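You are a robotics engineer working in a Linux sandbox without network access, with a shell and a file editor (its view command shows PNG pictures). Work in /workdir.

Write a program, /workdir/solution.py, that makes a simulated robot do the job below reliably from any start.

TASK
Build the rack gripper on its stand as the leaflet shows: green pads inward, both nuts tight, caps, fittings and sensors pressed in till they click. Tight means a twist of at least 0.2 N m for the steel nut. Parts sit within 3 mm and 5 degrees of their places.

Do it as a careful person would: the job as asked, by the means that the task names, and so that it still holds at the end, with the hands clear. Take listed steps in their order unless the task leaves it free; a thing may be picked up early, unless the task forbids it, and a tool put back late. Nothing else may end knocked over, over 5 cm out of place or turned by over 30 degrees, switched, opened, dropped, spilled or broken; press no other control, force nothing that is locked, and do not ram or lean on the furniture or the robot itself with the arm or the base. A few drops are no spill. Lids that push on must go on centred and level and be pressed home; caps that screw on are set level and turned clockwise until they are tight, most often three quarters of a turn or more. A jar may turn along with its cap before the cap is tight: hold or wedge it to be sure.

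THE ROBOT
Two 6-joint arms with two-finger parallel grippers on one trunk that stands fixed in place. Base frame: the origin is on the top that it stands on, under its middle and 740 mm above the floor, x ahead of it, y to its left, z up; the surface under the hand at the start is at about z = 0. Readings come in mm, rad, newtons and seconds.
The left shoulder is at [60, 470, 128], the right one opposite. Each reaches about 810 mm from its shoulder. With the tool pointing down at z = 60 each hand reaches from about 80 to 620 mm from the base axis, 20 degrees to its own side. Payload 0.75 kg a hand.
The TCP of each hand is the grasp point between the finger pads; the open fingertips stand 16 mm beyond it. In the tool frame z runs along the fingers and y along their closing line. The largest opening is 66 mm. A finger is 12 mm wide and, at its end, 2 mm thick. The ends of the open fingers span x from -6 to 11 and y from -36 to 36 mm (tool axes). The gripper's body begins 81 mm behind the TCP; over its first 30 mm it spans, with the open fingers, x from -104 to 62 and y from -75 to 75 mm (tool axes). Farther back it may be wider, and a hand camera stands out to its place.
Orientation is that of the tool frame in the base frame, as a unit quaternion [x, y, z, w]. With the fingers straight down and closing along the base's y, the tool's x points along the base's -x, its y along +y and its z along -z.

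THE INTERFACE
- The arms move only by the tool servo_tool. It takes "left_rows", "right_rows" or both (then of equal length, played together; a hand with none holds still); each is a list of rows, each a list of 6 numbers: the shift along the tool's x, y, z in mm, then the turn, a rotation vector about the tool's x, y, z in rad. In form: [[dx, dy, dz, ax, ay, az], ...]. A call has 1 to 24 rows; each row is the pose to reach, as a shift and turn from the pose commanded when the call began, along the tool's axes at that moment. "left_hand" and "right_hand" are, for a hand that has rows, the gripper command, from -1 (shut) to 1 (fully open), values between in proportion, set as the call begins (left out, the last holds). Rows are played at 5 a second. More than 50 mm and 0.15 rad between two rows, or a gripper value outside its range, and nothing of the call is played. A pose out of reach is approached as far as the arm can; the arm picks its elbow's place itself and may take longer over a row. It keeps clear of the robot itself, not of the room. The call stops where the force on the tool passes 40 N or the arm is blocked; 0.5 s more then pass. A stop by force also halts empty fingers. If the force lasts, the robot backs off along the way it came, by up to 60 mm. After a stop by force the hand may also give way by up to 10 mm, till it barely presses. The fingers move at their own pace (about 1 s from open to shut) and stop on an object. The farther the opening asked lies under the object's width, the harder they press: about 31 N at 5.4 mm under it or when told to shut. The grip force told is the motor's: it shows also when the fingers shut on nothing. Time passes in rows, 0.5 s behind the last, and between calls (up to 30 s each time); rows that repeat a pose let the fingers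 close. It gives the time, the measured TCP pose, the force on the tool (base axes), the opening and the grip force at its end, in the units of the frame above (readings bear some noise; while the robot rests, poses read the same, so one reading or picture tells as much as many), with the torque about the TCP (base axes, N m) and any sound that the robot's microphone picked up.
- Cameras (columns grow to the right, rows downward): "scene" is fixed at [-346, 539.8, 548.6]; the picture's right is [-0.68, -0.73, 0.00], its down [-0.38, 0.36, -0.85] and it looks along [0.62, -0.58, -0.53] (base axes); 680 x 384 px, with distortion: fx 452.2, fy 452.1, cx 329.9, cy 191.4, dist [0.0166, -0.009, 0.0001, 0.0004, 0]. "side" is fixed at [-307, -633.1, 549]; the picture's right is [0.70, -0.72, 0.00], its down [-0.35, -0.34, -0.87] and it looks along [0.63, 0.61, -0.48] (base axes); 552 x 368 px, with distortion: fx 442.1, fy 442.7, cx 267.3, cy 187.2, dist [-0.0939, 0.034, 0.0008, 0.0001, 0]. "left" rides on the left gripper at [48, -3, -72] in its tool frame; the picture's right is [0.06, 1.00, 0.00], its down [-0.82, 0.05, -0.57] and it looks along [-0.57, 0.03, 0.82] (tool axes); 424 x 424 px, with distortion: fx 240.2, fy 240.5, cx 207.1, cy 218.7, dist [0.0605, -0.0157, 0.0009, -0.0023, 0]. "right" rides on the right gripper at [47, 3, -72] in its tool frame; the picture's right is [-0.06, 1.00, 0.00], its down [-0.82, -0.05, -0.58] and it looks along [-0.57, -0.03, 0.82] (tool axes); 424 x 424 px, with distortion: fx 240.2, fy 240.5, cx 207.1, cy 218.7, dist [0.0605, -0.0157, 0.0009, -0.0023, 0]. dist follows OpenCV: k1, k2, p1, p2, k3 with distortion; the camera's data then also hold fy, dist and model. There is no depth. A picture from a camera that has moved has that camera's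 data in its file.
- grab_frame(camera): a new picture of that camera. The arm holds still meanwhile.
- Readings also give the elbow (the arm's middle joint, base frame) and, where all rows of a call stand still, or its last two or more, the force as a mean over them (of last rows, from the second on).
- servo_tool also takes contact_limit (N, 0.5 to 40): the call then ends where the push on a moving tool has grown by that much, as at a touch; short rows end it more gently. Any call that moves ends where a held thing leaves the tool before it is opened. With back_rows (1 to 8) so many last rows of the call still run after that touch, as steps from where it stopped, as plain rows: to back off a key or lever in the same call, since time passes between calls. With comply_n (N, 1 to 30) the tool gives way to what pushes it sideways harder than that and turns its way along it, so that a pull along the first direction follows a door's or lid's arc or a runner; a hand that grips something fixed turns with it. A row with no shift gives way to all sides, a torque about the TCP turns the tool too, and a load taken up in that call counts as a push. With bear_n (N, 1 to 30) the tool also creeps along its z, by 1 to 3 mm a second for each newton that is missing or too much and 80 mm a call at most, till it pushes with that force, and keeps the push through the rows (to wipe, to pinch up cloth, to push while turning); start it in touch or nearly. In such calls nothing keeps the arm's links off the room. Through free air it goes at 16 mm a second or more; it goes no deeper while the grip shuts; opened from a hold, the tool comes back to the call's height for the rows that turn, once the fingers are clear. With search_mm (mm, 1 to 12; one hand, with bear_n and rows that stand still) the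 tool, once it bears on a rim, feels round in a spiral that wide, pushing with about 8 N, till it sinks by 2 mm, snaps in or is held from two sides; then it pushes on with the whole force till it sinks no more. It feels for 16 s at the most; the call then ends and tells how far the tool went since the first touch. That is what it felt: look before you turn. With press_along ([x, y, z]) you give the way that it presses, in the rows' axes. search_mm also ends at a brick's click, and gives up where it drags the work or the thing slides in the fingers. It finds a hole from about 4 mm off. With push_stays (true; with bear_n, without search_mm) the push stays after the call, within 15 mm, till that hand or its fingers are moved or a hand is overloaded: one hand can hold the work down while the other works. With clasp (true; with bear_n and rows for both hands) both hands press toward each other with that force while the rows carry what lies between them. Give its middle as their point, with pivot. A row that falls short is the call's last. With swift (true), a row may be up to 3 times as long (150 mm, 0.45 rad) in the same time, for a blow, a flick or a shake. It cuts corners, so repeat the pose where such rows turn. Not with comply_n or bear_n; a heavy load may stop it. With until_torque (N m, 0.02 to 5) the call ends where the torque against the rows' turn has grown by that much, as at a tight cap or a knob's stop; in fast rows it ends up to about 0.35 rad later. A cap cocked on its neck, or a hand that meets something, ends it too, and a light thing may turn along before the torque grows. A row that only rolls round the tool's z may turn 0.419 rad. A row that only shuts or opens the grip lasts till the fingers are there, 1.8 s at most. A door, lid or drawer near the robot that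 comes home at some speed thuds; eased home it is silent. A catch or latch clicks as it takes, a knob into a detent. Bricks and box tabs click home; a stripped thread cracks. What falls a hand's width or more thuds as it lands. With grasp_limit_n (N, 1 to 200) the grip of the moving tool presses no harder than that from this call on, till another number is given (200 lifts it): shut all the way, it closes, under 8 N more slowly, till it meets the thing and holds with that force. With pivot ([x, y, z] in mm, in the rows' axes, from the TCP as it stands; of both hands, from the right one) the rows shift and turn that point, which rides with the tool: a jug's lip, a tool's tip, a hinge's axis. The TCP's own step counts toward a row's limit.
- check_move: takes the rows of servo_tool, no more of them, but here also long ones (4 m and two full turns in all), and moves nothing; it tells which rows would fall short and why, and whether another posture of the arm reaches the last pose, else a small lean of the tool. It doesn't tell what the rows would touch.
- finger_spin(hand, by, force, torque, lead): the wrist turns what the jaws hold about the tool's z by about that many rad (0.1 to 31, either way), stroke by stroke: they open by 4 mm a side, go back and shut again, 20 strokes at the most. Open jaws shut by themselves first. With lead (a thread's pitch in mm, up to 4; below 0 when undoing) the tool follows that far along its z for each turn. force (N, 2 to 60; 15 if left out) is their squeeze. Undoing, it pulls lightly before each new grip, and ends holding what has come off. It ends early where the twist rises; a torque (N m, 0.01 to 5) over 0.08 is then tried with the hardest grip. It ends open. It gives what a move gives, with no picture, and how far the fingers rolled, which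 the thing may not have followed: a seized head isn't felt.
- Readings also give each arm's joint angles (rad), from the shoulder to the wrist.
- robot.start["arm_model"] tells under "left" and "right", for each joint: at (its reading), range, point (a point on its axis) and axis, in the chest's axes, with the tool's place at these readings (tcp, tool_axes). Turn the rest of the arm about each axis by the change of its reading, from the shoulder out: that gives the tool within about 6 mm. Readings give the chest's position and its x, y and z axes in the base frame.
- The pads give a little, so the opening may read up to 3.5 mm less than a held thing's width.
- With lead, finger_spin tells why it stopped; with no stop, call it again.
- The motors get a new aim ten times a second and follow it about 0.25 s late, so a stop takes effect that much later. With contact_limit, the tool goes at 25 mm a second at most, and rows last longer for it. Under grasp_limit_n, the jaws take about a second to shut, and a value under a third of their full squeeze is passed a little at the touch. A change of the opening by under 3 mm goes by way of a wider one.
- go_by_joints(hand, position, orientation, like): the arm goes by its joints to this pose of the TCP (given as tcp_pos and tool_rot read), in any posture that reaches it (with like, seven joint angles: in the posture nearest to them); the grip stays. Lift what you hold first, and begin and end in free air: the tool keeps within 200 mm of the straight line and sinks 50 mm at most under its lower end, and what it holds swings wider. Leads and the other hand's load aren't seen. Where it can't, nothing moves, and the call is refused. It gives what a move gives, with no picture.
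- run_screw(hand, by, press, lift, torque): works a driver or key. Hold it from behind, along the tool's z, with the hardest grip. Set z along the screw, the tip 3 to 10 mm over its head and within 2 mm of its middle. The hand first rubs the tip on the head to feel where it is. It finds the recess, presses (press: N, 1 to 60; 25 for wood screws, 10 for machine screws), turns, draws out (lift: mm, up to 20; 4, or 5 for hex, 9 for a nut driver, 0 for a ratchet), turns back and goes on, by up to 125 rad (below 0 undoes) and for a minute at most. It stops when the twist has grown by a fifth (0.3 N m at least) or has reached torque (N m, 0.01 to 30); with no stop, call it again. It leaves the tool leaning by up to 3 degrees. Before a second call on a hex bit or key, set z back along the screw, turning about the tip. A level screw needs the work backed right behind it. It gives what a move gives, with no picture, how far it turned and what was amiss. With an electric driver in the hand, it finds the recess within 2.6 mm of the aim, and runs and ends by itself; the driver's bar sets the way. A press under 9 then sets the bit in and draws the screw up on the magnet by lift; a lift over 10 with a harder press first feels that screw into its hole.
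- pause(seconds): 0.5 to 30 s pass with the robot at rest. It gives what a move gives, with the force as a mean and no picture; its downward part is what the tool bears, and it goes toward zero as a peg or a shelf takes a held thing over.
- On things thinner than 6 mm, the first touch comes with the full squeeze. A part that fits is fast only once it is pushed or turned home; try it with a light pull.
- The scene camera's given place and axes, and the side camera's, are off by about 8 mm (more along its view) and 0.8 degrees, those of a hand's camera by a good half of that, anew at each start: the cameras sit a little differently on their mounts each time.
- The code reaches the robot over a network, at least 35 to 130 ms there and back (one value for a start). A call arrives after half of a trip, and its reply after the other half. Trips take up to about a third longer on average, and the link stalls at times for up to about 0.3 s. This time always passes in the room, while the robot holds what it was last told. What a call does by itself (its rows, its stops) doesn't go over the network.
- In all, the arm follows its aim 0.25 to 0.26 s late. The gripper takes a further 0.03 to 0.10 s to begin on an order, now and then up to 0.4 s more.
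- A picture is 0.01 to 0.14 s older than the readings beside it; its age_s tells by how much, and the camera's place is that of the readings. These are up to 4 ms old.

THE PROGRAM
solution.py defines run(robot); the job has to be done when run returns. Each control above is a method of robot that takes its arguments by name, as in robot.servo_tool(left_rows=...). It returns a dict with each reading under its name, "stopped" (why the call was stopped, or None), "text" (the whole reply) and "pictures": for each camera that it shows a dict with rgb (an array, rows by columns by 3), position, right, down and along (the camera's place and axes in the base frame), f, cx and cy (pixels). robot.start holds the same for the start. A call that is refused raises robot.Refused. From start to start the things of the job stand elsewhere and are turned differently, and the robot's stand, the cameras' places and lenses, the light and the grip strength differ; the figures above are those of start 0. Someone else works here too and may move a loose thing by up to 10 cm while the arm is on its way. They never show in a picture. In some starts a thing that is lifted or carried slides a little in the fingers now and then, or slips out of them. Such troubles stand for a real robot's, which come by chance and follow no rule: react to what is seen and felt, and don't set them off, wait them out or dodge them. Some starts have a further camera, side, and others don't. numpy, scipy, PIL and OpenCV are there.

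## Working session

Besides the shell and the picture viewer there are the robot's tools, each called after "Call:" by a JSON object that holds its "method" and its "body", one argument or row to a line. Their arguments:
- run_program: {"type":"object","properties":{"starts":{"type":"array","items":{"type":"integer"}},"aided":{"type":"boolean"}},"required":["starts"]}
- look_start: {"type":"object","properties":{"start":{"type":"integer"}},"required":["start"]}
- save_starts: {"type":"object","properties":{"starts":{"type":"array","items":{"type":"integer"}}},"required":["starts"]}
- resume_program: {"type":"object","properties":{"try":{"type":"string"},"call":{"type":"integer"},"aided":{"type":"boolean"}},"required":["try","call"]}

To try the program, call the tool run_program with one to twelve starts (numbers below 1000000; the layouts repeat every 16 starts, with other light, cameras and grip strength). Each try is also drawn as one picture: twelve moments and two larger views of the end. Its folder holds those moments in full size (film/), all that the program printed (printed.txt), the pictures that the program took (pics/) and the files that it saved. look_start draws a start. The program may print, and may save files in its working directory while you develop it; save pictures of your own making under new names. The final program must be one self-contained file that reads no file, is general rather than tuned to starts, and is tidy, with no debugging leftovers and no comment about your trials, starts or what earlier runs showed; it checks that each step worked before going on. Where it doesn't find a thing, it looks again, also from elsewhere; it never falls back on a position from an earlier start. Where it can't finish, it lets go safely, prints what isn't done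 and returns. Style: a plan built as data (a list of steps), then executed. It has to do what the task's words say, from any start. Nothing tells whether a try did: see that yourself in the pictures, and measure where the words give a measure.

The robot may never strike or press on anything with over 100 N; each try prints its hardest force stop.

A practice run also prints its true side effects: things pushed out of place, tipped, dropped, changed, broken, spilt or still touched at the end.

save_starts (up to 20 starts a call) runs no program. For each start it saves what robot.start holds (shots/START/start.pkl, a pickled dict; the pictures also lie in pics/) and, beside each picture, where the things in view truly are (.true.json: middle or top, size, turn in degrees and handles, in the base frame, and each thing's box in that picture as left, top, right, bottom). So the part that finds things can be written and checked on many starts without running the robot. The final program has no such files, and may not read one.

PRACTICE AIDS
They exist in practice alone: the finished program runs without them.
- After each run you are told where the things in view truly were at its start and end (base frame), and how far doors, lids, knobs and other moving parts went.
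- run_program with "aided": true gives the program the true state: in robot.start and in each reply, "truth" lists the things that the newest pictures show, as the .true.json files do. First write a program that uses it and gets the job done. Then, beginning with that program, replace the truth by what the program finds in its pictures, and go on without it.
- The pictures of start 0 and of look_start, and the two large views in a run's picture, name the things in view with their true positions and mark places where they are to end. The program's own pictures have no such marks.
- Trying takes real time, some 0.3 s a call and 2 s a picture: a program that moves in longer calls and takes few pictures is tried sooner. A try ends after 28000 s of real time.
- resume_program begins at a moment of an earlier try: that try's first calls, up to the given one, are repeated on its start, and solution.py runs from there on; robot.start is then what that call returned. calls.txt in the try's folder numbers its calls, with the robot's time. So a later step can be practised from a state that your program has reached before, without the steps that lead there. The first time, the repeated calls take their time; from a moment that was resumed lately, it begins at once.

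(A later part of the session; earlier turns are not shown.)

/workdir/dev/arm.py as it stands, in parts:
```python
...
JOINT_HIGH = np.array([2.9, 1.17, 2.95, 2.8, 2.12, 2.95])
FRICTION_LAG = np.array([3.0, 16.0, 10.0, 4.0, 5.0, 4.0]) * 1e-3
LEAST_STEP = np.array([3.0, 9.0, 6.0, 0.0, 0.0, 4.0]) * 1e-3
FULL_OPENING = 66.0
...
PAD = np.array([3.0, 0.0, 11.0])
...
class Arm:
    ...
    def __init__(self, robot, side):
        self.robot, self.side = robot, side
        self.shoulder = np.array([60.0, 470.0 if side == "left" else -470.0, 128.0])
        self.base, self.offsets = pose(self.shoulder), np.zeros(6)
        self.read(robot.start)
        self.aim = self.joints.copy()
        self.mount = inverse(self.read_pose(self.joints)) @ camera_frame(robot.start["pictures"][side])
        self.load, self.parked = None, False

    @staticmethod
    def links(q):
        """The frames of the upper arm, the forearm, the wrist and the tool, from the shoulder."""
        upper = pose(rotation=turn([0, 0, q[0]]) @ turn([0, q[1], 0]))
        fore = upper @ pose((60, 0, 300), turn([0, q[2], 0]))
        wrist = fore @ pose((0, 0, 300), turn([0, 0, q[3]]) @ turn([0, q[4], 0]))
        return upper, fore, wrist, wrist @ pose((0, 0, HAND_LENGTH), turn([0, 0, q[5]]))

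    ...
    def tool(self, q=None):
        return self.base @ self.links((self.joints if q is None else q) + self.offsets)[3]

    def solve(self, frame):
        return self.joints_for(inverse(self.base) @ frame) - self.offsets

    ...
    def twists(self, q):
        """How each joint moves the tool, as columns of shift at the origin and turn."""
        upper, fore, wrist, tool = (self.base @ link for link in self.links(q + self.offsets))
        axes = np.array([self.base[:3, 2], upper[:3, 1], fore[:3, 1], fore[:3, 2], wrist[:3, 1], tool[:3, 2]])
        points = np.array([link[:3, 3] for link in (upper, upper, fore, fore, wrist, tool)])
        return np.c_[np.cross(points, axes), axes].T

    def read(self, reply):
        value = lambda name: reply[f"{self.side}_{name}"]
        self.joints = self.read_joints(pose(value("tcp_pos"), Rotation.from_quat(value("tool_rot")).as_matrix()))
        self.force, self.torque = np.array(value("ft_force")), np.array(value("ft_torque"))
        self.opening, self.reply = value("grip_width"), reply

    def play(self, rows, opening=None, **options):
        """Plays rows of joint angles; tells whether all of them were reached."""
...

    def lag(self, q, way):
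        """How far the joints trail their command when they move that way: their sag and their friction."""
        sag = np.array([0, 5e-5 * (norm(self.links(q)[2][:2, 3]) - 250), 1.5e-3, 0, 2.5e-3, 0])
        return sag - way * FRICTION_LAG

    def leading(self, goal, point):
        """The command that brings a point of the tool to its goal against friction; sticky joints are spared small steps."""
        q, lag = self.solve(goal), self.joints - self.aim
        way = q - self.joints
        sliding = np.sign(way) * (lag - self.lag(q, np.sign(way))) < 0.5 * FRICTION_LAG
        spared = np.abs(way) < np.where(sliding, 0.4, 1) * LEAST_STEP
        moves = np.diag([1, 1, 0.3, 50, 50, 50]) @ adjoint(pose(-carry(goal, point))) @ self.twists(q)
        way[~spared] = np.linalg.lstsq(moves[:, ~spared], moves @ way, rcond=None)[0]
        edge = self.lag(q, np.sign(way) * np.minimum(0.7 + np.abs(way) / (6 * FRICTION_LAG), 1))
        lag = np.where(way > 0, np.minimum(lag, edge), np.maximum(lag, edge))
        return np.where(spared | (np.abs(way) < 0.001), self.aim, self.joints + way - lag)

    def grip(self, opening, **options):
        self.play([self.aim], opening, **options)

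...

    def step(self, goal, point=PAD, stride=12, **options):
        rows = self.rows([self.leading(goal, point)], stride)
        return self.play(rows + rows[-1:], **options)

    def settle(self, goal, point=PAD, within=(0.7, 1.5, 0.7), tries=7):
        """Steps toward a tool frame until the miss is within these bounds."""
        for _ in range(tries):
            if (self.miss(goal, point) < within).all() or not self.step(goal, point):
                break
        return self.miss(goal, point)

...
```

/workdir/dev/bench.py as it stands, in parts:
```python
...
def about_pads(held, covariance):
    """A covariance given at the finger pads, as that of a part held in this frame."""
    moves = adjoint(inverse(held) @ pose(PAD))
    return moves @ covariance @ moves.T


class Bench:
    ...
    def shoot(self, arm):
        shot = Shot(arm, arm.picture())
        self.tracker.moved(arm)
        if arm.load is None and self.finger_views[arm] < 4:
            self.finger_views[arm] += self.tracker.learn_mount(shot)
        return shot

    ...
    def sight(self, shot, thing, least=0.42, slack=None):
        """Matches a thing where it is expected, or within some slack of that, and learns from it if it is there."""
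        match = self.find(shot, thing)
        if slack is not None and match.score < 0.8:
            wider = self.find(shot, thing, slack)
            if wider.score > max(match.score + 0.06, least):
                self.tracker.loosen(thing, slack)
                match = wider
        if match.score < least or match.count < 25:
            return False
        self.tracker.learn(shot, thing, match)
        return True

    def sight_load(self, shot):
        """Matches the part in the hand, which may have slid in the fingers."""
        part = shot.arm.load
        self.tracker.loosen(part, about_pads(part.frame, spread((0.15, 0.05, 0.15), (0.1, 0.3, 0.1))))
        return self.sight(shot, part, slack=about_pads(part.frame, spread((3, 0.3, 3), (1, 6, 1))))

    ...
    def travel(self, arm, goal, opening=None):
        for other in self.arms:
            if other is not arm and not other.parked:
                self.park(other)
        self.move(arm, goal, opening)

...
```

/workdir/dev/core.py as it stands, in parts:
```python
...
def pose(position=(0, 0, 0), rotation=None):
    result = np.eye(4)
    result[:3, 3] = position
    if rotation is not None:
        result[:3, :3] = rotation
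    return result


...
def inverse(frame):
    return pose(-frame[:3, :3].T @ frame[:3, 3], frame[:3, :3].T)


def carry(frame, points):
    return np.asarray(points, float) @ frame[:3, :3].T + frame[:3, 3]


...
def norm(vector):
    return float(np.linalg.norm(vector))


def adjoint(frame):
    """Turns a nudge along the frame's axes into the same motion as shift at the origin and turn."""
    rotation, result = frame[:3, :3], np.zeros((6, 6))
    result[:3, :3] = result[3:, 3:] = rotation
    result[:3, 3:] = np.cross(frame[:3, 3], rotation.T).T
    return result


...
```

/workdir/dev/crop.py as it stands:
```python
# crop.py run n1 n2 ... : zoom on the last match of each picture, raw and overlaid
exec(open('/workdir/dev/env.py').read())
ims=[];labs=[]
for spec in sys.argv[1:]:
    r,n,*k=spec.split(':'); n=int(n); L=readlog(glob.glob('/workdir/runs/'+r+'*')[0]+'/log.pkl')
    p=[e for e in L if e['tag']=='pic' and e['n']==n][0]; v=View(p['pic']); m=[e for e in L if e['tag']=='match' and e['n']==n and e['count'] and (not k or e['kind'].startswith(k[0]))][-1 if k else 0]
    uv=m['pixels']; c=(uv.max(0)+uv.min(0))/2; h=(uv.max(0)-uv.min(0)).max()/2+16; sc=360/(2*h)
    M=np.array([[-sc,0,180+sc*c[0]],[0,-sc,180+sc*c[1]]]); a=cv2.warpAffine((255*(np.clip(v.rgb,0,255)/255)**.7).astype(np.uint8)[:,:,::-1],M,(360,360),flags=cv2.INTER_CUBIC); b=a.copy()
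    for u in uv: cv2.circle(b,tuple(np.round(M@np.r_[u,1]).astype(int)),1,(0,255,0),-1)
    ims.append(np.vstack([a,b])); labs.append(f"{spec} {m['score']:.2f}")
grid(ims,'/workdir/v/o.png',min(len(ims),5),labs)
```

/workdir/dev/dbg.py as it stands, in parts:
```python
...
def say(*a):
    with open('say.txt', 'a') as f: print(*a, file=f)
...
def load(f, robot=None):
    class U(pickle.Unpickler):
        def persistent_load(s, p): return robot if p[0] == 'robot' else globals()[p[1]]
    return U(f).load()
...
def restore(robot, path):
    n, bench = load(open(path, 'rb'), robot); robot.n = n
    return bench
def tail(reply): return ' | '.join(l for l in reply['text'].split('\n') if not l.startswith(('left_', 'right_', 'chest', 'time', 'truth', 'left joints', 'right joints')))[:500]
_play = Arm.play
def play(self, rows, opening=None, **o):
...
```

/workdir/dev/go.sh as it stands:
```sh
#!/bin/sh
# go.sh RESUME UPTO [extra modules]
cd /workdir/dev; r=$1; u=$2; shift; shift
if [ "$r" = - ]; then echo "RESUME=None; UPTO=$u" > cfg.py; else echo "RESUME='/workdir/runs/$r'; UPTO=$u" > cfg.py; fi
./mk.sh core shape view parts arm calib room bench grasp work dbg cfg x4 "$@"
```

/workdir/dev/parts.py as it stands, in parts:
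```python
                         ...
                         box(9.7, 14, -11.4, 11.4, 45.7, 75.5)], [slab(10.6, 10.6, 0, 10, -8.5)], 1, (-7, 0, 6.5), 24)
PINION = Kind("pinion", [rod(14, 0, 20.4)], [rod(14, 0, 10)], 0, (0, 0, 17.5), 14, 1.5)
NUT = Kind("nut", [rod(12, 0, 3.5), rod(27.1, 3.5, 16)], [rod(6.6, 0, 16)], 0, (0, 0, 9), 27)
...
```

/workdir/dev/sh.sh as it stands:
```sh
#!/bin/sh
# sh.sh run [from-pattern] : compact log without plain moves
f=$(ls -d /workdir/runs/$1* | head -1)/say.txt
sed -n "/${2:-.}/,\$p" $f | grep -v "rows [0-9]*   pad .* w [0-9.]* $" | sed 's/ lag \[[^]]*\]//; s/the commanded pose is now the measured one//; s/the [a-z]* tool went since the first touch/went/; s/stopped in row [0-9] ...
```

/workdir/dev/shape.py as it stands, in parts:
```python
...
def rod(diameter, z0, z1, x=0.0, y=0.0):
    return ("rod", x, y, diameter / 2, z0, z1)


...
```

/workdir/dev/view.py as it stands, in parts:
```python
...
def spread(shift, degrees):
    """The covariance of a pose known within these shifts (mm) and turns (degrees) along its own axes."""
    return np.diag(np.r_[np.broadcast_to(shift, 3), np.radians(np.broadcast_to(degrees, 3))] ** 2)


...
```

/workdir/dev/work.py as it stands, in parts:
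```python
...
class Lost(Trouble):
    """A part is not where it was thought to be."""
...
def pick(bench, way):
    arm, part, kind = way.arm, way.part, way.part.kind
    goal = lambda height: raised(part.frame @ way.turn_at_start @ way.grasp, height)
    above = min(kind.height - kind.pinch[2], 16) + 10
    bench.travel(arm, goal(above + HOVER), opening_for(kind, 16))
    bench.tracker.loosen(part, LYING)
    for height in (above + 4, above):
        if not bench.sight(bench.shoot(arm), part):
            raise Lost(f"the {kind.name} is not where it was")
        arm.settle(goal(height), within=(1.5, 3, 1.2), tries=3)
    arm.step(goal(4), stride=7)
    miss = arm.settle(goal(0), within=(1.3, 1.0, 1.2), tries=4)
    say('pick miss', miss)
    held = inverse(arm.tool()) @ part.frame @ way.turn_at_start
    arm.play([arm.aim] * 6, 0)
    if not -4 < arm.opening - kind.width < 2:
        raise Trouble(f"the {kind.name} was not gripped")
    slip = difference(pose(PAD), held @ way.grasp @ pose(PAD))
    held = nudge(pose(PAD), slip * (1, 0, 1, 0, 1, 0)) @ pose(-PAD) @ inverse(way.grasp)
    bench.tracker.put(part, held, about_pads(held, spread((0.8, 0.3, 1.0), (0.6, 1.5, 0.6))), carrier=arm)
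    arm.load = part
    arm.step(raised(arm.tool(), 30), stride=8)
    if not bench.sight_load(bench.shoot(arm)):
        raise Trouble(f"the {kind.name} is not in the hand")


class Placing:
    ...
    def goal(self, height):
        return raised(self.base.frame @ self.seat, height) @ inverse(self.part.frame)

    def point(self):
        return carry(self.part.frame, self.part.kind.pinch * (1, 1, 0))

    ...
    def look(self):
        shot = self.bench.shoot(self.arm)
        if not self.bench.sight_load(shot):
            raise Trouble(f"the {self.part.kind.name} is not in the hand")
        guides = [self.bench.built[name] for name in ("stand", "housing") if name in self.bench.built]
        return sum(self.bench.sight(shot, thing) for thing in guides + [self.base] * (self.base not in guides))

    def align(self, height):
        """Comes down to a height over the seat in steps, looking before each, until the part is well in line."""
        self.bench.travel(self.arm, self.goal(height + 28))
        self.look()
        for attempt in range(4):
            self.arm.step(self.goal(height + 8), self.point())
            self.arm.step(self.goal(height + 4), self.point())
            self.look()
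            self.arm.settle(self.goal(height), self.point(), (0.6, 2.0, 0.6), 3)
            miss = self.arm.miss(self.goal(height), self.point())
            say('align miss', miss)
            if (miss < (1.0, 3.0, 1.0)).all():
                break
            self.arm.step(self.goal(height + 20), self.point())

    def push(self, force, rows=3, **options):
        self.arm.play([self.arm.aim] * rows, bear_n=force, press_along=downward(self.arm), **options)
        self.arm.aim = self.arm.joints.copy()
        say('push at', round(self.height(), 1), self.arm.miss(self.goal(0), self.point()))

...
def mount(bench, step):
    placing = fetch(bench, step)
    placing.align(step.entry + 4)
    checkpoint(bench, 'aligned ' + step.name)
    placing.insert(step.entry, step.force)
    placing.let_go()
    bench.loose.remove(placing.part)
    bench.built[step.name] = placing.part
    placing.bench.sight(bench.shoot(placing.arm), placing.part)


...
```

```bash
cd /workdir/dev; sed -n '/##### pinion/,/##### left jaw/p' ../runs/013_start0/say.txt | sed -n '8,200p' | cut -c1-135 | head -90; python3 crop.py 013:123:pin 013:126:pin 013:130:pin 013:155:pin
```

```text
   113 see pinion 0.53 n147 [0.1 0.5 0.4] [-0.1 -0.   0. ]
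 114 l rows 3   pad [413.5 125.6  27.2] lag [ 0  5  2  0 -5  3] F [ 2.7 -3.   2.8] w 29.9 
 115 l rows 2   pad [415.5 124.   26.9] lag [4 5 4 0 3 5] F [1.7 0.9 2.7] w 29.9 
 116 l rows 2   pad [414.3 122.6  26.8] lag [ 2  6  3  4 -3  4] F [ 0.4 -0.4  2.2] w 29.9 
 117 l rows 3   pad [414.8 124.4  19.8] lag [  3  11 -11   1  10   1] F [ 3.6 -3.4  4.2] w 29.9 
 118 l rows 2   pad [413.6 123.7  15.8] lag [ 2 11 -5  2  3  1] F [ 4.3 -3.6  4.7] w 29.9 
 119 l rows 2   pad [413.4 123.7  17. ] lag [ 2 11 13 -5 -3  1] F [-11.1  11.   -0.9] w 29.9 
pick miss [0.95 0.47 0.16]
 120 l rows 6 open 0  pad [413.6 123.7  17.8] lag [ 2 10 11 -5 -1  1] F [-9.5 10.3  0.1] w 12.4 
 121 l rows 6   pad [412.  125.6  38. ] lag [ 3 46 16 -5 -4  2] F [-1.4  2.7 -7.8] w 12.4 
   123 see pinion held 0.46 n60 [-0.3 -0.1  0.5] [-0.2 -0.2  0. ]
   123 see pinion held wide 0.49 n66 [-1.5  0.1 -0.9] [-0.1  8.2  0. ]
 124 l rows 16   pad [313.4  41.  100.7] lag [ 0  1  8  0 -2  0] F [ 3.2 -4.9  5. ] w 12.4 
   126 see pinion held 0.43 n59 [ 0.2  0.1 -0.5] [ 0.1  0.  -0. ]
   126 see pinion held wide 0.51 n67 [-1.6  0.7 -1.7] [ 1.3  9.8 -0. ]
   126 see stand 0.77 n95 [0.5 0.1 0.3] [ 0.1 -0.   0. ]
   126 see housing 0.60 n343 [0.5 0.4 1.5] [ 0.1 -0.3 -0.1]
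 127 l rows 3   pad [313.9  42.4  79.6] lag [-4 46 -4  6  9 -9] F [  9.1 -15.9   0.6] w 12.4 
 128 l rows 2   pad [314.3  40.6  85.8] lag [-2 44  0 -2  4  4] F [  8.8 -16.    0.9] w 12.4 
   130 see pinion held 0.44 n69 [-0.3 -0.1  0.4] [-0.2  0.1 -0. ]
   130 see pinion held wide 0.45 n70 [-0.9 -0.1  0.9] [-0.4  0.7 -0. ]
   130 see stand 0.71 n117 [ 0.2 -0.2  0. ] [-0.1  0.   0. ]
   130 see housing 0.57 n243 [0.2 0.1 0.8] [ 0.  0. -0.]
 131 l rows 2   pad [314.8  40.5  85.7] lag [ 1 42  1  0  7 -3] F [  7.5 -11.4  -0.9] w 12.4 
 132 l rows 2   pad [315.7  39.9  85.8] lag [ 1 43 -1  3  6 -4] F [  9.2 -11.5  -0.3] w 12.4 
 133 l rows 2   pad [314.2  40.2  85.7] lag [ 1 42  2  2 -2 -4] F [ 6.  -9.7 -3.3] w 12.4 
align miss [0.72 3.53 0.25]
 134 l rows 3   pad [313.8  40.8  99.8] lag [-6 47 11  8  4 -5] F [-1.5  1.2 -7.3] w 12.4 
 135 l rows 3   pad [314.3  41.   89.4] lag [-3 43  1 -1  0 -1] F [  8.1 -12.2  -1.3] w 12.4 
 136 l rows 3   pad [315.6  42.   82.1] lag [-1  5 12  0  0 -3] F [-6.8  9.4 -1.3] w 12.4 
   138 see pinion held 0.49 n69 [ 0.1  0.1 -0.2] [ 0.1 -0.  -0. ]
   138 see pinion held wide 0.50 n68 [ 0.4  0.1 -0.5] [ 0.2 -0.   0. ]
   138 see stand 0.71 n119 [ 0.4 -0.  -0.2] [-0. -0. -0.]
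   138 see housing 0.56 n253 [0.3 0.  0.5] [-0.  0. -0.]
 139 l rows 2   pad [315.2  40.6  81.1] lag [ 3  7 11 -1  9 -2] F [-8.  12.1 -0.3] w 12.4 
 140 l rows 2   pad [315.6  39.4  81.6] lag [ 2  9  8  6 10 -3] F [-7.1 11.5 -0.1] w 12.4 
 141 l rows 2   pad [313.9  40.1  81.5] lag [ 1  9 11  3  0 -3] F [-7.6 12.8 -2.7] w 12.4 
align miss [1.27 0.99 0.69]
 142 l rows 4   pad [314.6  40.7  93.5] lag [ 1 46 10 -3  1  2] F [-1.6  2.9 -7.1] w 12.4 
 143 l rows 2   pad [314.2  41.6  90.1] lag [ 0 43 -4  5 10 -8] F [ 10.4 -14.4   1.3] w 12.4 
 144 l rows 2   pad [314.3  40.5  85.8] lag [ 2 44 -6  1 10 -2] F [  9.2 -14.2   1. ] w 12.4 
   146 see pinion held 0.43 n69 [-0.1 -0.1  0.1] [-0.1  0.  -0. ]
   146 see pinion held wide 0.44 n70 [-0.6 -0.1  0.6] [-0.4  0.6 -0. ]
   146 see stand 0.73 n117 [ 0.  -0.3 -0.4] [-0.1 -0.   0. ]
   146 see housing 0.56 n247 [-0.   0.1  0.3] [ 0. -0.  0.]
 147 l rows 4   pad [314.8  41.5  76.3] lag [ 0  7  2  1  3 -2] F [-2.5  4.   2.7] w 12.4 
 148 l rows 2   pad [315.7  40.1  80.6] lag [ 0  9 14  9 -7 -4] F [-8.4 13.4 -3.8] w 12.4 
 149 l rows 2   pad [313.9  39.4  81.5] lag [ 0  9 15  1 -6 -2] F [-9.  13.4 -3.5] w 12.4 
align miss [1.38 1.03 0.72]
 150 l rows 4   pad [314.8  41.9  92.5] lag [ 0 45 17  1 -3  0] F [ 0.2  2.6 -8.6] w 12.4 
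 151 l rows 2   pad [314.6  42.   88.6] lag [ 0 43  2  8  3 -3] F [ 10.5 -15.5   0.1] w 12.4 
 152 l rows 2   pad [315.1  40.1  89.1] lag [ 1 42  2  7  7 -1] F [  9.6 -13.1   0.3] w 12.4 
   154 see pinion held 0.47 n69 [-0.1  0.   0. ] [-0.   0.1 -0. ]
   154 see pinion held wide 0.48 n67 [ 0.2 -0.  -0.1] [-0.1 -0.2  0. ]
   154 see stand 0.75 n115 [0.3 0.4 0.2] [ 0.1 -0.  -0. ]
   154 see housing 0.59 n258 [-0.   0.1  0.4] [ 0. -0.  0.]
 155 l rows 4   pad [313.3  40.3  77.6] lag [0 4 1 1 2 2] F [ 1.9 -2.8  4. ] w 12.4 
 156 l rows 2   pad [315.1  41.9  79. ] lag [ 1  4 21  2 -8  1] F [-7.9 13.  -3. ] w 12.4 
 157 l rows 2   pad [316.1  37.5  80.5] lag [ 0  9  9  4 12  1] F [-7.9 11.5 -1.1] w 12.4 
align miss [2.65 2.   0.19]
 158 l rows 4   pad [314.9  40.5  92.9] lag [ 0 45 14 -2 -6  1] F [-0.7  1.6 -7.1] w 12.4 
== checkpoint aligned pinion call 158 time 229.1
 159 l rows 3  {'bear_n': 12, 'search_mm': 4} pad [315.3  39.4  74. ] lag [  -6   16  133    3 -172   12] F [-4.   8.8 12.1] w 12.4 the
push at 4.5 [1.6  4.48 3.47]
 160 l rows 3  {'bear_n': 12, 'search_mm': 4} pad [304.5  42.7  68.8] lag [0 0 0 0 0 0] F [ 2.9 -5.8  5.8] w 12.4 the left tool went si
push at -0.7 [10.26  0.74  2.37]
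 161 l rows 3 open 22  pad [308.3  43.4  69.3] lag [ 6  0 -2  3 -4  3] F [ 3.5 -2.8  2.4] w 22.1 
 162 l rows 5   pad [306.8  44.8 103.5] lag [  1  23  15  -4 -12   3] F [-1.1  1.5 -8. ] w 22.5 
   165 see pinion 0.19 n119 [-0.9 -1.1 -1.7] [-0.3  0.2 -0. ]
== checkpoint pinion call 165 time 262.3
##### left jawTraceback (most recent call last):
  File "/workdir/dev/crop.py", line 6, in <module>
    p=[e for e in L if e['tag']=='pic' and e['n']==n][0]; v=View(p['pic']); m=[e for e in L if e['tag']=='match' and e['n']==n and e['count'] and (not k or e['kind'].startswith(k[0]))][-1 if k else 0]
      ~~~~~~~~~~~~~~~~~~~~~~~~~~~~~~~~~~~~~~~~~~~~~~~^^^
IndexError: list index out of range
```

```bash
cd /workdir/dev; python3 crop.py 013:113 013:123 013:126 013:130 013:154; sed -n '/##### left jaw/,$p' ../runs/013_start0/say.txt | grep " see " | cut -c1-100
```

```text
   169 see jaw 0.57 n257 [-0.8 -1.2  2.3] [-0.1 -0.1 -0.5]
   173 see jaw 0.58 n256 [-0.2  0.2  0.1] [ 0.1 -0.1  0. ]
   182 see jaw held 0.60 n239 [-0.1  0.1  0. ] [0.5 0.3 0.2]
   182 see jaw held wide 0.60 n239 [-0.1  0.1  0. ] [0.5 0.3 0.2]
   185 see jaw held 0.57 n239 [-0.3  0.1 -0.2] [0.1 0.1 0. ]
   185 see jaw held wide 0.57 n239 [-0.3  0.2 -0.4] [0.3 0.2 0. ]
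   185 see stand 0.59 n80 [ 1.1 -0.7  1.1] [-0.1 -0.1  0.1]
   185 see housing 0.71 n677 [-1.  -0.9  0.1] [-0.  -0.   0.1]
   189 see jaw held 0.59 n239 [-0.1  0.1 -0.1] [ 0.  0. -0.]
   189 see jaw held wide 0.59 n239 [-0.1  0.1 -0.2] [0.1 0.1 0. ]
   189 see stand 0.55 n113 [ 0.7 -0.6  1.1] [-0.1 -0.2 -0.1]
   189 see housing 0.71 n822 [ 0.1 -1.  -0.6] [-0.1 -0.1  0.1]
   200 see jaw 0.22 n208 [-0.9 -1.7 -0.3] [-0.   0.   0.9]
   203 see jaw 0.50 n286 [ 3.3  0.8 -0.2] [ 0.3 -0.3 -0.2]
   208 see jaw 0.44 n292 [ 0.8 -0.2  0.9] [ 0.1 -0.1  0.2]
   219 see jaw held 0.48 n272 [-0.6  0.4  0.3] [-0.1  0.1 -0.4]
   219 see jaw held wide 0.48 n273 [-0.6  0.4  0.2] [-0.1  0.1 -0.4]
   222 see jaw held 0.40 n274 [ 0.5 -0.4 -1.3] [-0.1 -0.6  0.2]
   222 see jaw held wide 0.45 n274 [ 0.5 -0.3 -2.4] [ 0.  -1.1  0.2]
```

View /workdir/v/o.png

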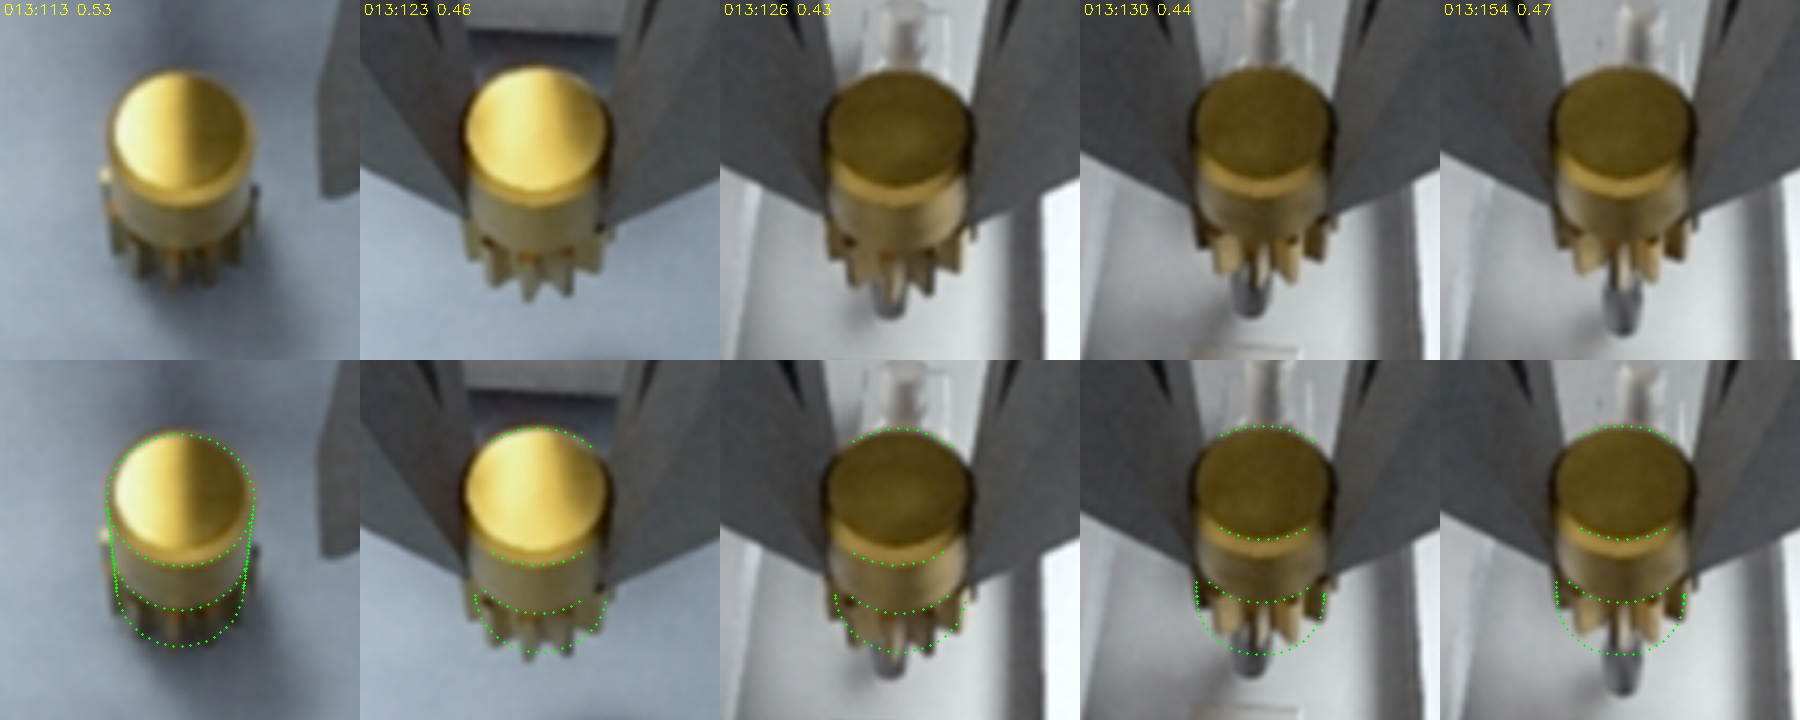

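```bash
cd /workdir/dev; python3 sv.py 013 173 189 200 208 219 222 -g
```

```text
(no output)
```

View /workdir/v/o.png

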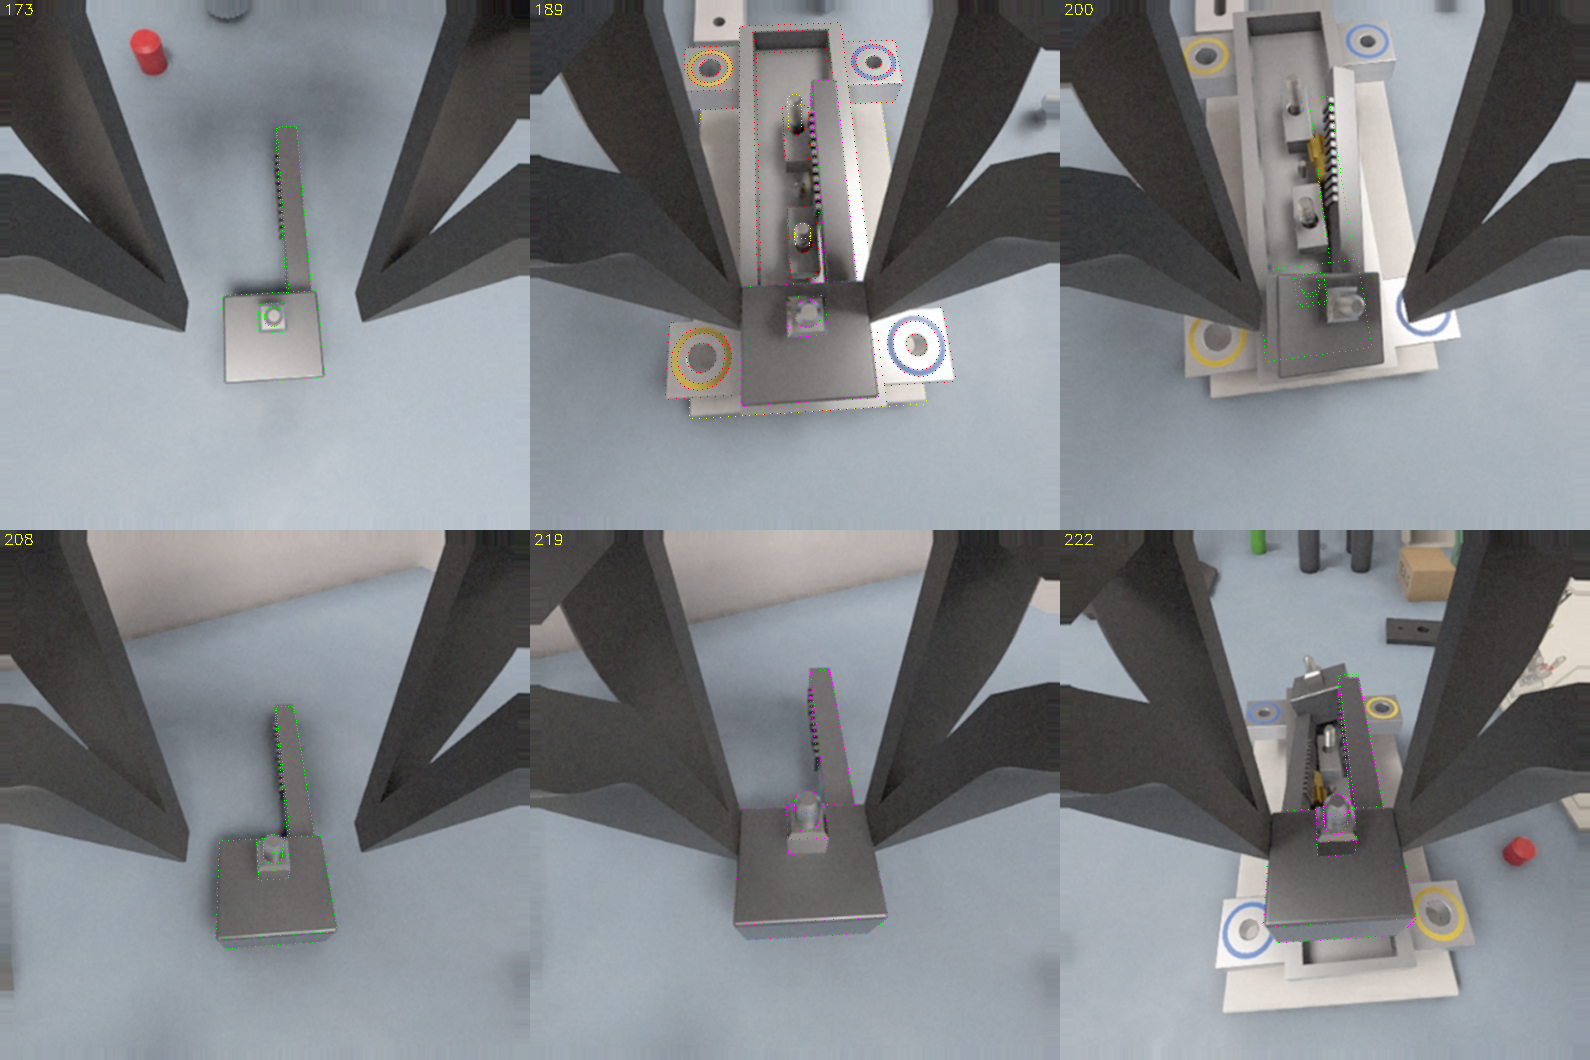

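```bash
cd /workdir/dev; grep -E "^ (5[7-9]|6[0-2]|9[6-9]|100|18[6-9]|19[0-3]) . rows" ../runs/013_start0/say.txt | cut -c1-200; grep -n "^19[23]\|^ *19[23]" ../runs/013_start0/calls.txt | cut -c1-400
```

```text
 57 l rows 4   pad [314.4  40.9  96.9] lag [ 0 -9 -8  2 11  1] F [ 3.2 -3.8  3.6] w 49.2 
 58 l rows 2   pad [314.8  39.7  92.9] lag [ 1 -9 -5  0  4  1] F [ 2.8 -4.4  5. ] w 49.2 
 61 l rows 2   pad [314.3  39.8  90.3] lag [  1  -6 -10  -6  10   1] F [ 1.9 -3.7  4.7] w 49.2 
 62 l rows 3  {'bear_n': 12, 'search_mm': 4} pad [314.3  41.2  39.8] lag [0 0 0 0 0 0] F [ 4.  -6.3  3.7] w 49.2 the left tool went since the first touch: [-1.1, 1.4, -33.5] | stopped in row 3 (left h
 96 l rows 2   pad [313.9  43.5  94.2] lag [-2 35  1  5  5 -5] F [  6.6 -11.3   1.1] w 51.8 
 97 l rows 2   pad [315.   40.7  93.9] lag [ 0 43  2  0  3 -2] F [  6.8 -14.7   0.4] w 51.8 
 100 l rows 3  {'bear_n': 12, 'search_mm': 4} pad [315.4  41.1  55.3] lag [0 0 0 0 0 0] F [ 2.9 -4.3  3.6] w 51.8 the left tool went since the first touch: [-0.6, 0.5, -35.5] | stopped in row 3 (left 
 186 r rows 3   pad [314.5  94.8  91.9] lag [ 3 -8  5 -8 -1  5] F [2.2 5.6 5.8] w 36.1 
 187 r rows 2   pad [316.4  94.9  91.6] lag [ 5 -8  4 -8  6  5] F [ -6.4 -12.7   0.6] w 36.1 
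 190 r rows 2   pad [316.4  96.   84.9] lag [ 4 -7 -1 -9 -5  6] F [4.8 9.4 6.5] w 36.1 
 191 r rows 2   pad [315.5  94.3  84.9] lag [  3  -3   7 -13   0   6] F [-10.4 -19.8  -3.5] w 36.1 
 192 r rows 2   pad [315.2  96.1  85.5] lag [  3  -2   6 -11   5   5] F [-3.2 -6.8 -0.1] w 36.1 
 193 r rows 3  {'bear_n': 12, 'search_mm': 4} pad [315.6 101.7  76.1] lag [0 0 0 0 0 0] F [ 0.  -2.   1.4] w 36.1 the right tool went since the first touch: [-0.3, 1.9, -7.7] | stopped in row 3 (right
192:192 298.2 s servo_tool
193:193 301.6 s servo_tool
```

```bash
cd /workdir/dev; python3 - <<'E'
s=open('arm.py').read()
s=s.replace("        self.load, self.parked = None, False\n","        self.sag, self.load, self.parked = np.array([0, 0, 1.5e-3, 0, 2.5e-3, 0]), None, False\n")
a=s.index("    def lag("); b=s.index("    def grip(")
s=s[:a]+'''    def lag(self, q, way):
        """How far the joints trail their command when they move that way: their sag and their friction."""
        return self.sag + np.eye(6)[1] * 5e-5 * (norm(self.links(q)[2][:2, 3]) - 250) - way * FRICTION_LAG

    def leading(self, goal, point):
        """The command that brings a point of the tool to its goal against friction; sticky joints are spared small steps."""
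        q, lag = self.solve(goal), self.joints - self.aim
        way = q - self.joints
        sliding = np.sign(way) * (lag - self.lag(q, np.sign(way))) < 0.6 * FRICTION_LAG
        spared = np.abs(way) < np.where(sliding, 0.3, 1) * LEAST_STEP
        moves = np.diag([1, 1, 0.3, 50, 50, 50]) @ adjoint(pose(-carry(goal, point))) @ self.twists(q)
        way[~spared] = np.linalg.lstsq(moves[:, ~spared], moves @ way, rcond=None)[0]
        edge = self.lag(q, np.sign(way) * np.minimum(0.6 + np.abs(way) / (8 * FRICTION_LAG), 0.9))
        lag = np.where(way > 0, np.minimum(lag, edge), np.maximum(lag, edge))
        return np.where(spared | (np.abs(way) < 0.001), self.aim, self.joints + way - lag)

'''+s[b:]
a=s.index("    def step("); b=s.index("    def settle(")
s=s[:a]+'''    def step(self, goal, point=PAD, stride=8, **options):
        """One step toward a tool frame; the joints that slide in it show how far they sag."""
        before, rows = self.joints, self.rows([self.leading(goal, point)], stride)
        done, moved = self.play(rows + rows[-1:], **options), self.joints - before
        surprise = np.clip(self.joints - self.aim - self.lag(self.joints, np.sign(moved)), -FRICTION_LAG, FRICTION_LAG)
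        self.sag = self.sag + 0.5 * surprise * (np.abs(moved) > 0.005) * done
        return done

'''+s[b:]
s=s.replace("LEAST_STEP = np.array([3.0, 9.0, 6.0, 0.0, 0.0, 4.0])","LEAST_STEP = np.array([3.0, 12.0, 6.0, 0.0, 0.0, 4.0])")
s=s.replace("[3.0, 16.0, 10.0, 4.0, 5.0, 4.0]","[3.0, 18.0, 10.0, 4.5, 6.0, 4.5]")
open('arm.py','w').write(s)

s=open('parts.py').read()
s=s.replace("[rod(14, 0, 20.4)], [rod(14, 0, 10)]","[rod(14, 0, 19.8)], [rod(14, 0, 10), rod(12, 0, 21)]")
open('parts.py','w').write(s)

s=open('bench.py').read()
s=s.replace('''        return self.sight(shot, part, slack=about_pads(part.frame, spread((3, 0.3, 3), (1, 6, 1))))''','''        slack = spread((1.5, 0.3, 4), (1, 4, 1)) if part.kind.repeats else spread((0.5, 0.1, 4), 0.5)
        return self.sight(shot, part, 0.3, about_pads(part.frame, slack))''')
s=s.replace("spread((0.15, 0.05, 0.15), (0.1, 0.3, 0.1))","spread((0.1, 0.05, 0.15), (0.05, 0.15, 0.05))")
s=s.replace("match.score + 0.06","match.score + 0.1").replace("match.score < 0.8","match.score < 0.7")
open('bench.py','w').write(s)

s=open('work.py').read()
a=s.index("    for height in (above + 4, above):"); b=s.index("    arm.play([arm.aim] * 6, 0)")
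s=s[:a]+'''    for heights in ((above + 10, above + 3), (above - 2, above / 2, 2, 0)):
        if not bench.sight(bench.shoot(arm), part, 0.35):
            raise Lost(f"the {kind.name} is not where it was")
        for height in heights:
            arm.step(goal(height))
    say('pick miss', arm.settle(goal(0), within=(1.5, 1.3, 1.5), tries=3))
    bench.sight(bench.shoot(arm), part, 0.35)
    held = inverse(arm.tool()) @ part.frame @ way.turn_at_start
'''+s[b:]
s=s.replace("spread((0.8, 0.3, 1.0), (0.6, 1.5, 0.6))","spread((0.6, 0.3, 0.8), (0.6, 1.0, 0.6))")
a=s.index("    def align("); b=s.index("    def push(")
s=s[:a]+'''    def align(self, height):
        """Comes down to a height over the seat in steps, which keeps the joints sliding one way, and looks in between."""
        self.bench.travel(self.arm, self.goal(height + 32))
        for attempt in range(4):
            for heights in ((18, 12), (8, 5, 2.5, 0)):
                self.look()
                for above in heights:
                    self.arm.step(self.goal(height + above), self.point())
            miss = self.arm.miss(self.goal(height), self.point())
            say('align miss', miss)
            if (miss < (1.0 + 0.3 * attempt, 4.0, 1.5)).all():
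                break
            self.arm.step(self.goal(height + 28), self.point())

'''+s[b:]
s=s.replace("placing.align(step.entry + 4)","placing.align(step.entry + 2)")
open('work.py','w').write(s)
s=open('dbg.py').read()
s=s.replace("    n, bench = load(open(path, 'rb'), robot); robot.n = n\n","    n, bench = load(open(path, 'rb'), robot); robot.n = n\n    for a in bench.arms:\n        if not hasattr(a, 'sag'): a.sag = np.array([0, 0, 1.5e-3, 0, 2.5e-3, 0])\n")
open('dbg.py','w').write(s)
E
./go.sh 013_start0/cp_105.pkl 6
```

```text
1174 /workdir/solution.py
```

Call:
{"method": "resume_program", "body": {
  "try": "013_start0",
  "call": 105,
  "aided": true
}}

```text
start 0: the program ran to its end; ended at 479 s after 166 calls; force stops 0; side effects: none; picture: runs/014_start0/film.png
truly, at the start (base frame, mm): wrist plate middle [326.0, 291.0, 5.0], turned 90.0 degrees; gripper housing middle [148.0, 258.0, 9.0], turned -8.0 degrees; brass pinion middle [415.0, 123.0, 11.0], turned 45.0 degrees; gripper cover middle [449.0, 315.0, 4.0], turned -9.0 degrees; toothed jaw middle [52.0, -212.0, 21.0], turned -155.0 degrees; gripper finger middle [413.0, -223.0, 40.0], turned 84.0 degrees; toothed jaw middle [527.0, -286.0, 21.0], turned 154.0 degrees; gripper finger middle [286.0, -163.0, 40.0], turned 125.0 degrees; steel nut middle [263.0, -384.0, 8.0], turned -147.0 degrees; finger cap middle [443.0, 17.0, 8.0], turned -137.0 degrees; air fitting middle [118.0, 107.0, 14.0], turned 63.0 degrees; jaw sensor middle [136.0, -38.0, 20.0], turned 119.0 degrees; steel nut middle [182.0, -135.0, 8.0], turned -54.0 degrees; finger cap middle [127.0, -114.0, 8.0], turned -100.0 degrees; air fitting middle [310.0, -267.0, 14.0], turned -112.0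 degrees; jaw sensor middle [398.0, -329.0, 20.0], turned -81.0 degrees
truly, at the end (base frame, mm): wrist plate middle [316.0, 39.0, 39.0], turned -90.0 degrees; gripper housing middle [315.0, 40.0, 53.0], turned -90.0 degrees; brass pinion middle [315.0, 40.0, 63.0], turned 133.0 degrees; gripper cover middle [316.0, 40.0, 66.0], turned -90.0 degrees; toothed jaw middle [316.0, 60.0, 73.0], turned 90.0 degrees; gripper finger middle [413.0, -223.0, 40.0], turned 84.0 degrees; toothed jaw middle [316.0, 14.0, 73.0], turned -90.0 degrees; gripper finger middle [286.0, -163.0, 40.0], turned 125.0 degrees; steel nut middle [263.0, -384.0, 8.0], turned -147.0 degrees; finger cap middle [443.0, 17.0, 8.0], turned -137.0 degrees; air fitting middle [118.0, 107.0, 14.0], turned 63.0 degrees; jaw sensor middle [136.0, -38.0, 20.0], turned 119.0 degrees; steel nut middle [182.0, -135.0, 8.0], turned -54.0 degrees; finger cap middle [127.0, -114.0, 8.0], turned -100.0 degrees; air fitting middle [310.0, -267.0, 14.0], turned -112.0 degrees; jaw sensor middle [398.0, -329.0, 20.0], turned -81.0 degrees
```

```bash
cd /workdir/dev; ./sh.sh 014 | grep -v " see "
```

```text
##### pinion
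way left 2.088788456657567 lean 0.0 yaw -90.0364814856363
 106 l rows 14 open 30  pad [414.7 125.2  69. ] F [ 2.4 -3.   4.1] w 29.9 
pick miss [0.67 0.71 0.36]
 119 l rows 6 open 0  pad [414.3 124.1  16.3] F [ 2.1 -2.6  7.7] w 12.4 
align miss [0.65 1.68 0.21]
== checkpoint aligned pinion call 133 time 202.0
 134 l rows 3  {'bear_n': 12, 'search_mm': 4} pad [313.5  42.1  67.6] F [-1.5  2.6 17.4] w 12.4 went: [-2.4, 2.5, -0.5]
push at 0.7 [1.72 0.73 2.7 ]
 135 l rows 3 open 22  pad [312.6  42.9  58.5] F [0.3 0.6 9.7] w 22.3 
== checkpoint pinion call 139 time 225.1
##### left jaw
way right 5.949892666437815 lean 19.999999999999993 yaw -90.12573790511487
 141 r rows 12 open 53  pad [  20.  -230.8   86. ] F [0.1 1.5 5.5] w 52.9 
pick miss [1.39 2.98 0.51]
 157 r rows 6 open 0  pad [  21.  -225.3   17.1] F [-1.4 -4.8  2.4] w 36.1 
align miss [1.31 0.98 0.27]
align miss [1.   2.9  0.57]
== checkpoint aligned left jaw call 182 time 276.6
 183 r rows 3  {'bear_n': 12, 'search_mm': 4} pad [313.8  98.5  69.8] F [ -5.2 -20.2   9.5] w 36.1 went: [-1.1, 0.4, -0.5]
push at 2.6 [1.76 2.6  1.98]
 184 r rows 3  {'bear_n': 12, 'search_mm': 4} pad [313.1 100.5  69.4] F [ 1.7 -4.2 11.3] w 36.1 went: [-0.7, 2.0, -0.4]
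push at 2.2 [3.96 2.17 2.63]
 185 r rows 3  {'bear_n': 12, 'search_mm': 4} pad [313.   98.8  69.8] F [ 6.3  3.7 11.2] w 36.1 went: [-0.3, -1.8, 0.4]
push at 2.6 [2.3  2.58 2.17]
 186 r rows 3  {'bear_n': 12, 'search_mm': 4} pad [313.3  93.5  69.9] F [ -2.4 -19.3   9.8] w 36.3 went: [0.1, -5.1, 0.1]
push at 2.7 [3.61 2.69 2.42]
 187 r rows 3 open 45  pad [312.9  95.1  69.8] F [ 0.8 -9.8 10.6] w 44.6 
== checkpoint left jaw call 191 time 350.5
##### right jaw
way right 2.926470588235297 lean 0.0 yaw 89.93739472402793
 192 r rows 12 open 53  pad [ 494.6 -270.6   69. ] F [13.8  7.3  0.2] w 53.4 
pick miss [0.23 0.59 0.17]
 205 r rows 6 open 0  pad [ 497.6 -273.7   17.2] F [5.  2.2 7.9] w 36.1 
align miss [0.9  1.06 0.21]
== checkpoint aligned right jaw call 219 time 384.9
 220 r rows 3  {'bear_n': 12, 'search_mm': 4} pad [315.8 -18.7  68.9] F [ -9.7 -18.5  11.6] w 36.1 went: [0.3, -3.7, -0.3]
push at 0.8 [3.17 0.75 1.21]
 221 r rows 3 open 45  pad [318.9 -17.8  68.2] F [ -5.6 -15.6   8.5] w 45.3 
== checkpoint right jaw call 225 time 407.8
##### cover
way left 2.2931814398519204 lean 0.0 yaw -89.97733253923012
 227 l rows 11 open 66  pad [450.  319.4  64.9] F [ 2.4 -1.3  5.2] w 66.0 
pick miss [1.19 0.71 0.31]
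 240 l rows 6 open 0  pad [448.  315.9   6.3] F [-4.   3.   1.9] w 50.8 
align miss [1.09 0.37 0.3 ]
align miss [0.76 1.13 0.47]
== checkpoint aligned cover call 265 time 455.4
 266 l rows 3  {'bear_n': 12, 'search_mm': 4} pad [314.9  40.8  67.9] F [-1.2 -3.3  9.2] w 50.8 went: [-0.1, 0.3, -5.0]
push at 0.0 [0.75 0.   1.07]
 267 l rows 3 open 60  pad [315.7  43.3  64.2] F [-0.3 -0.1  2.1] w 59.8 
== checkpoint cover call 271 time 478.4
```

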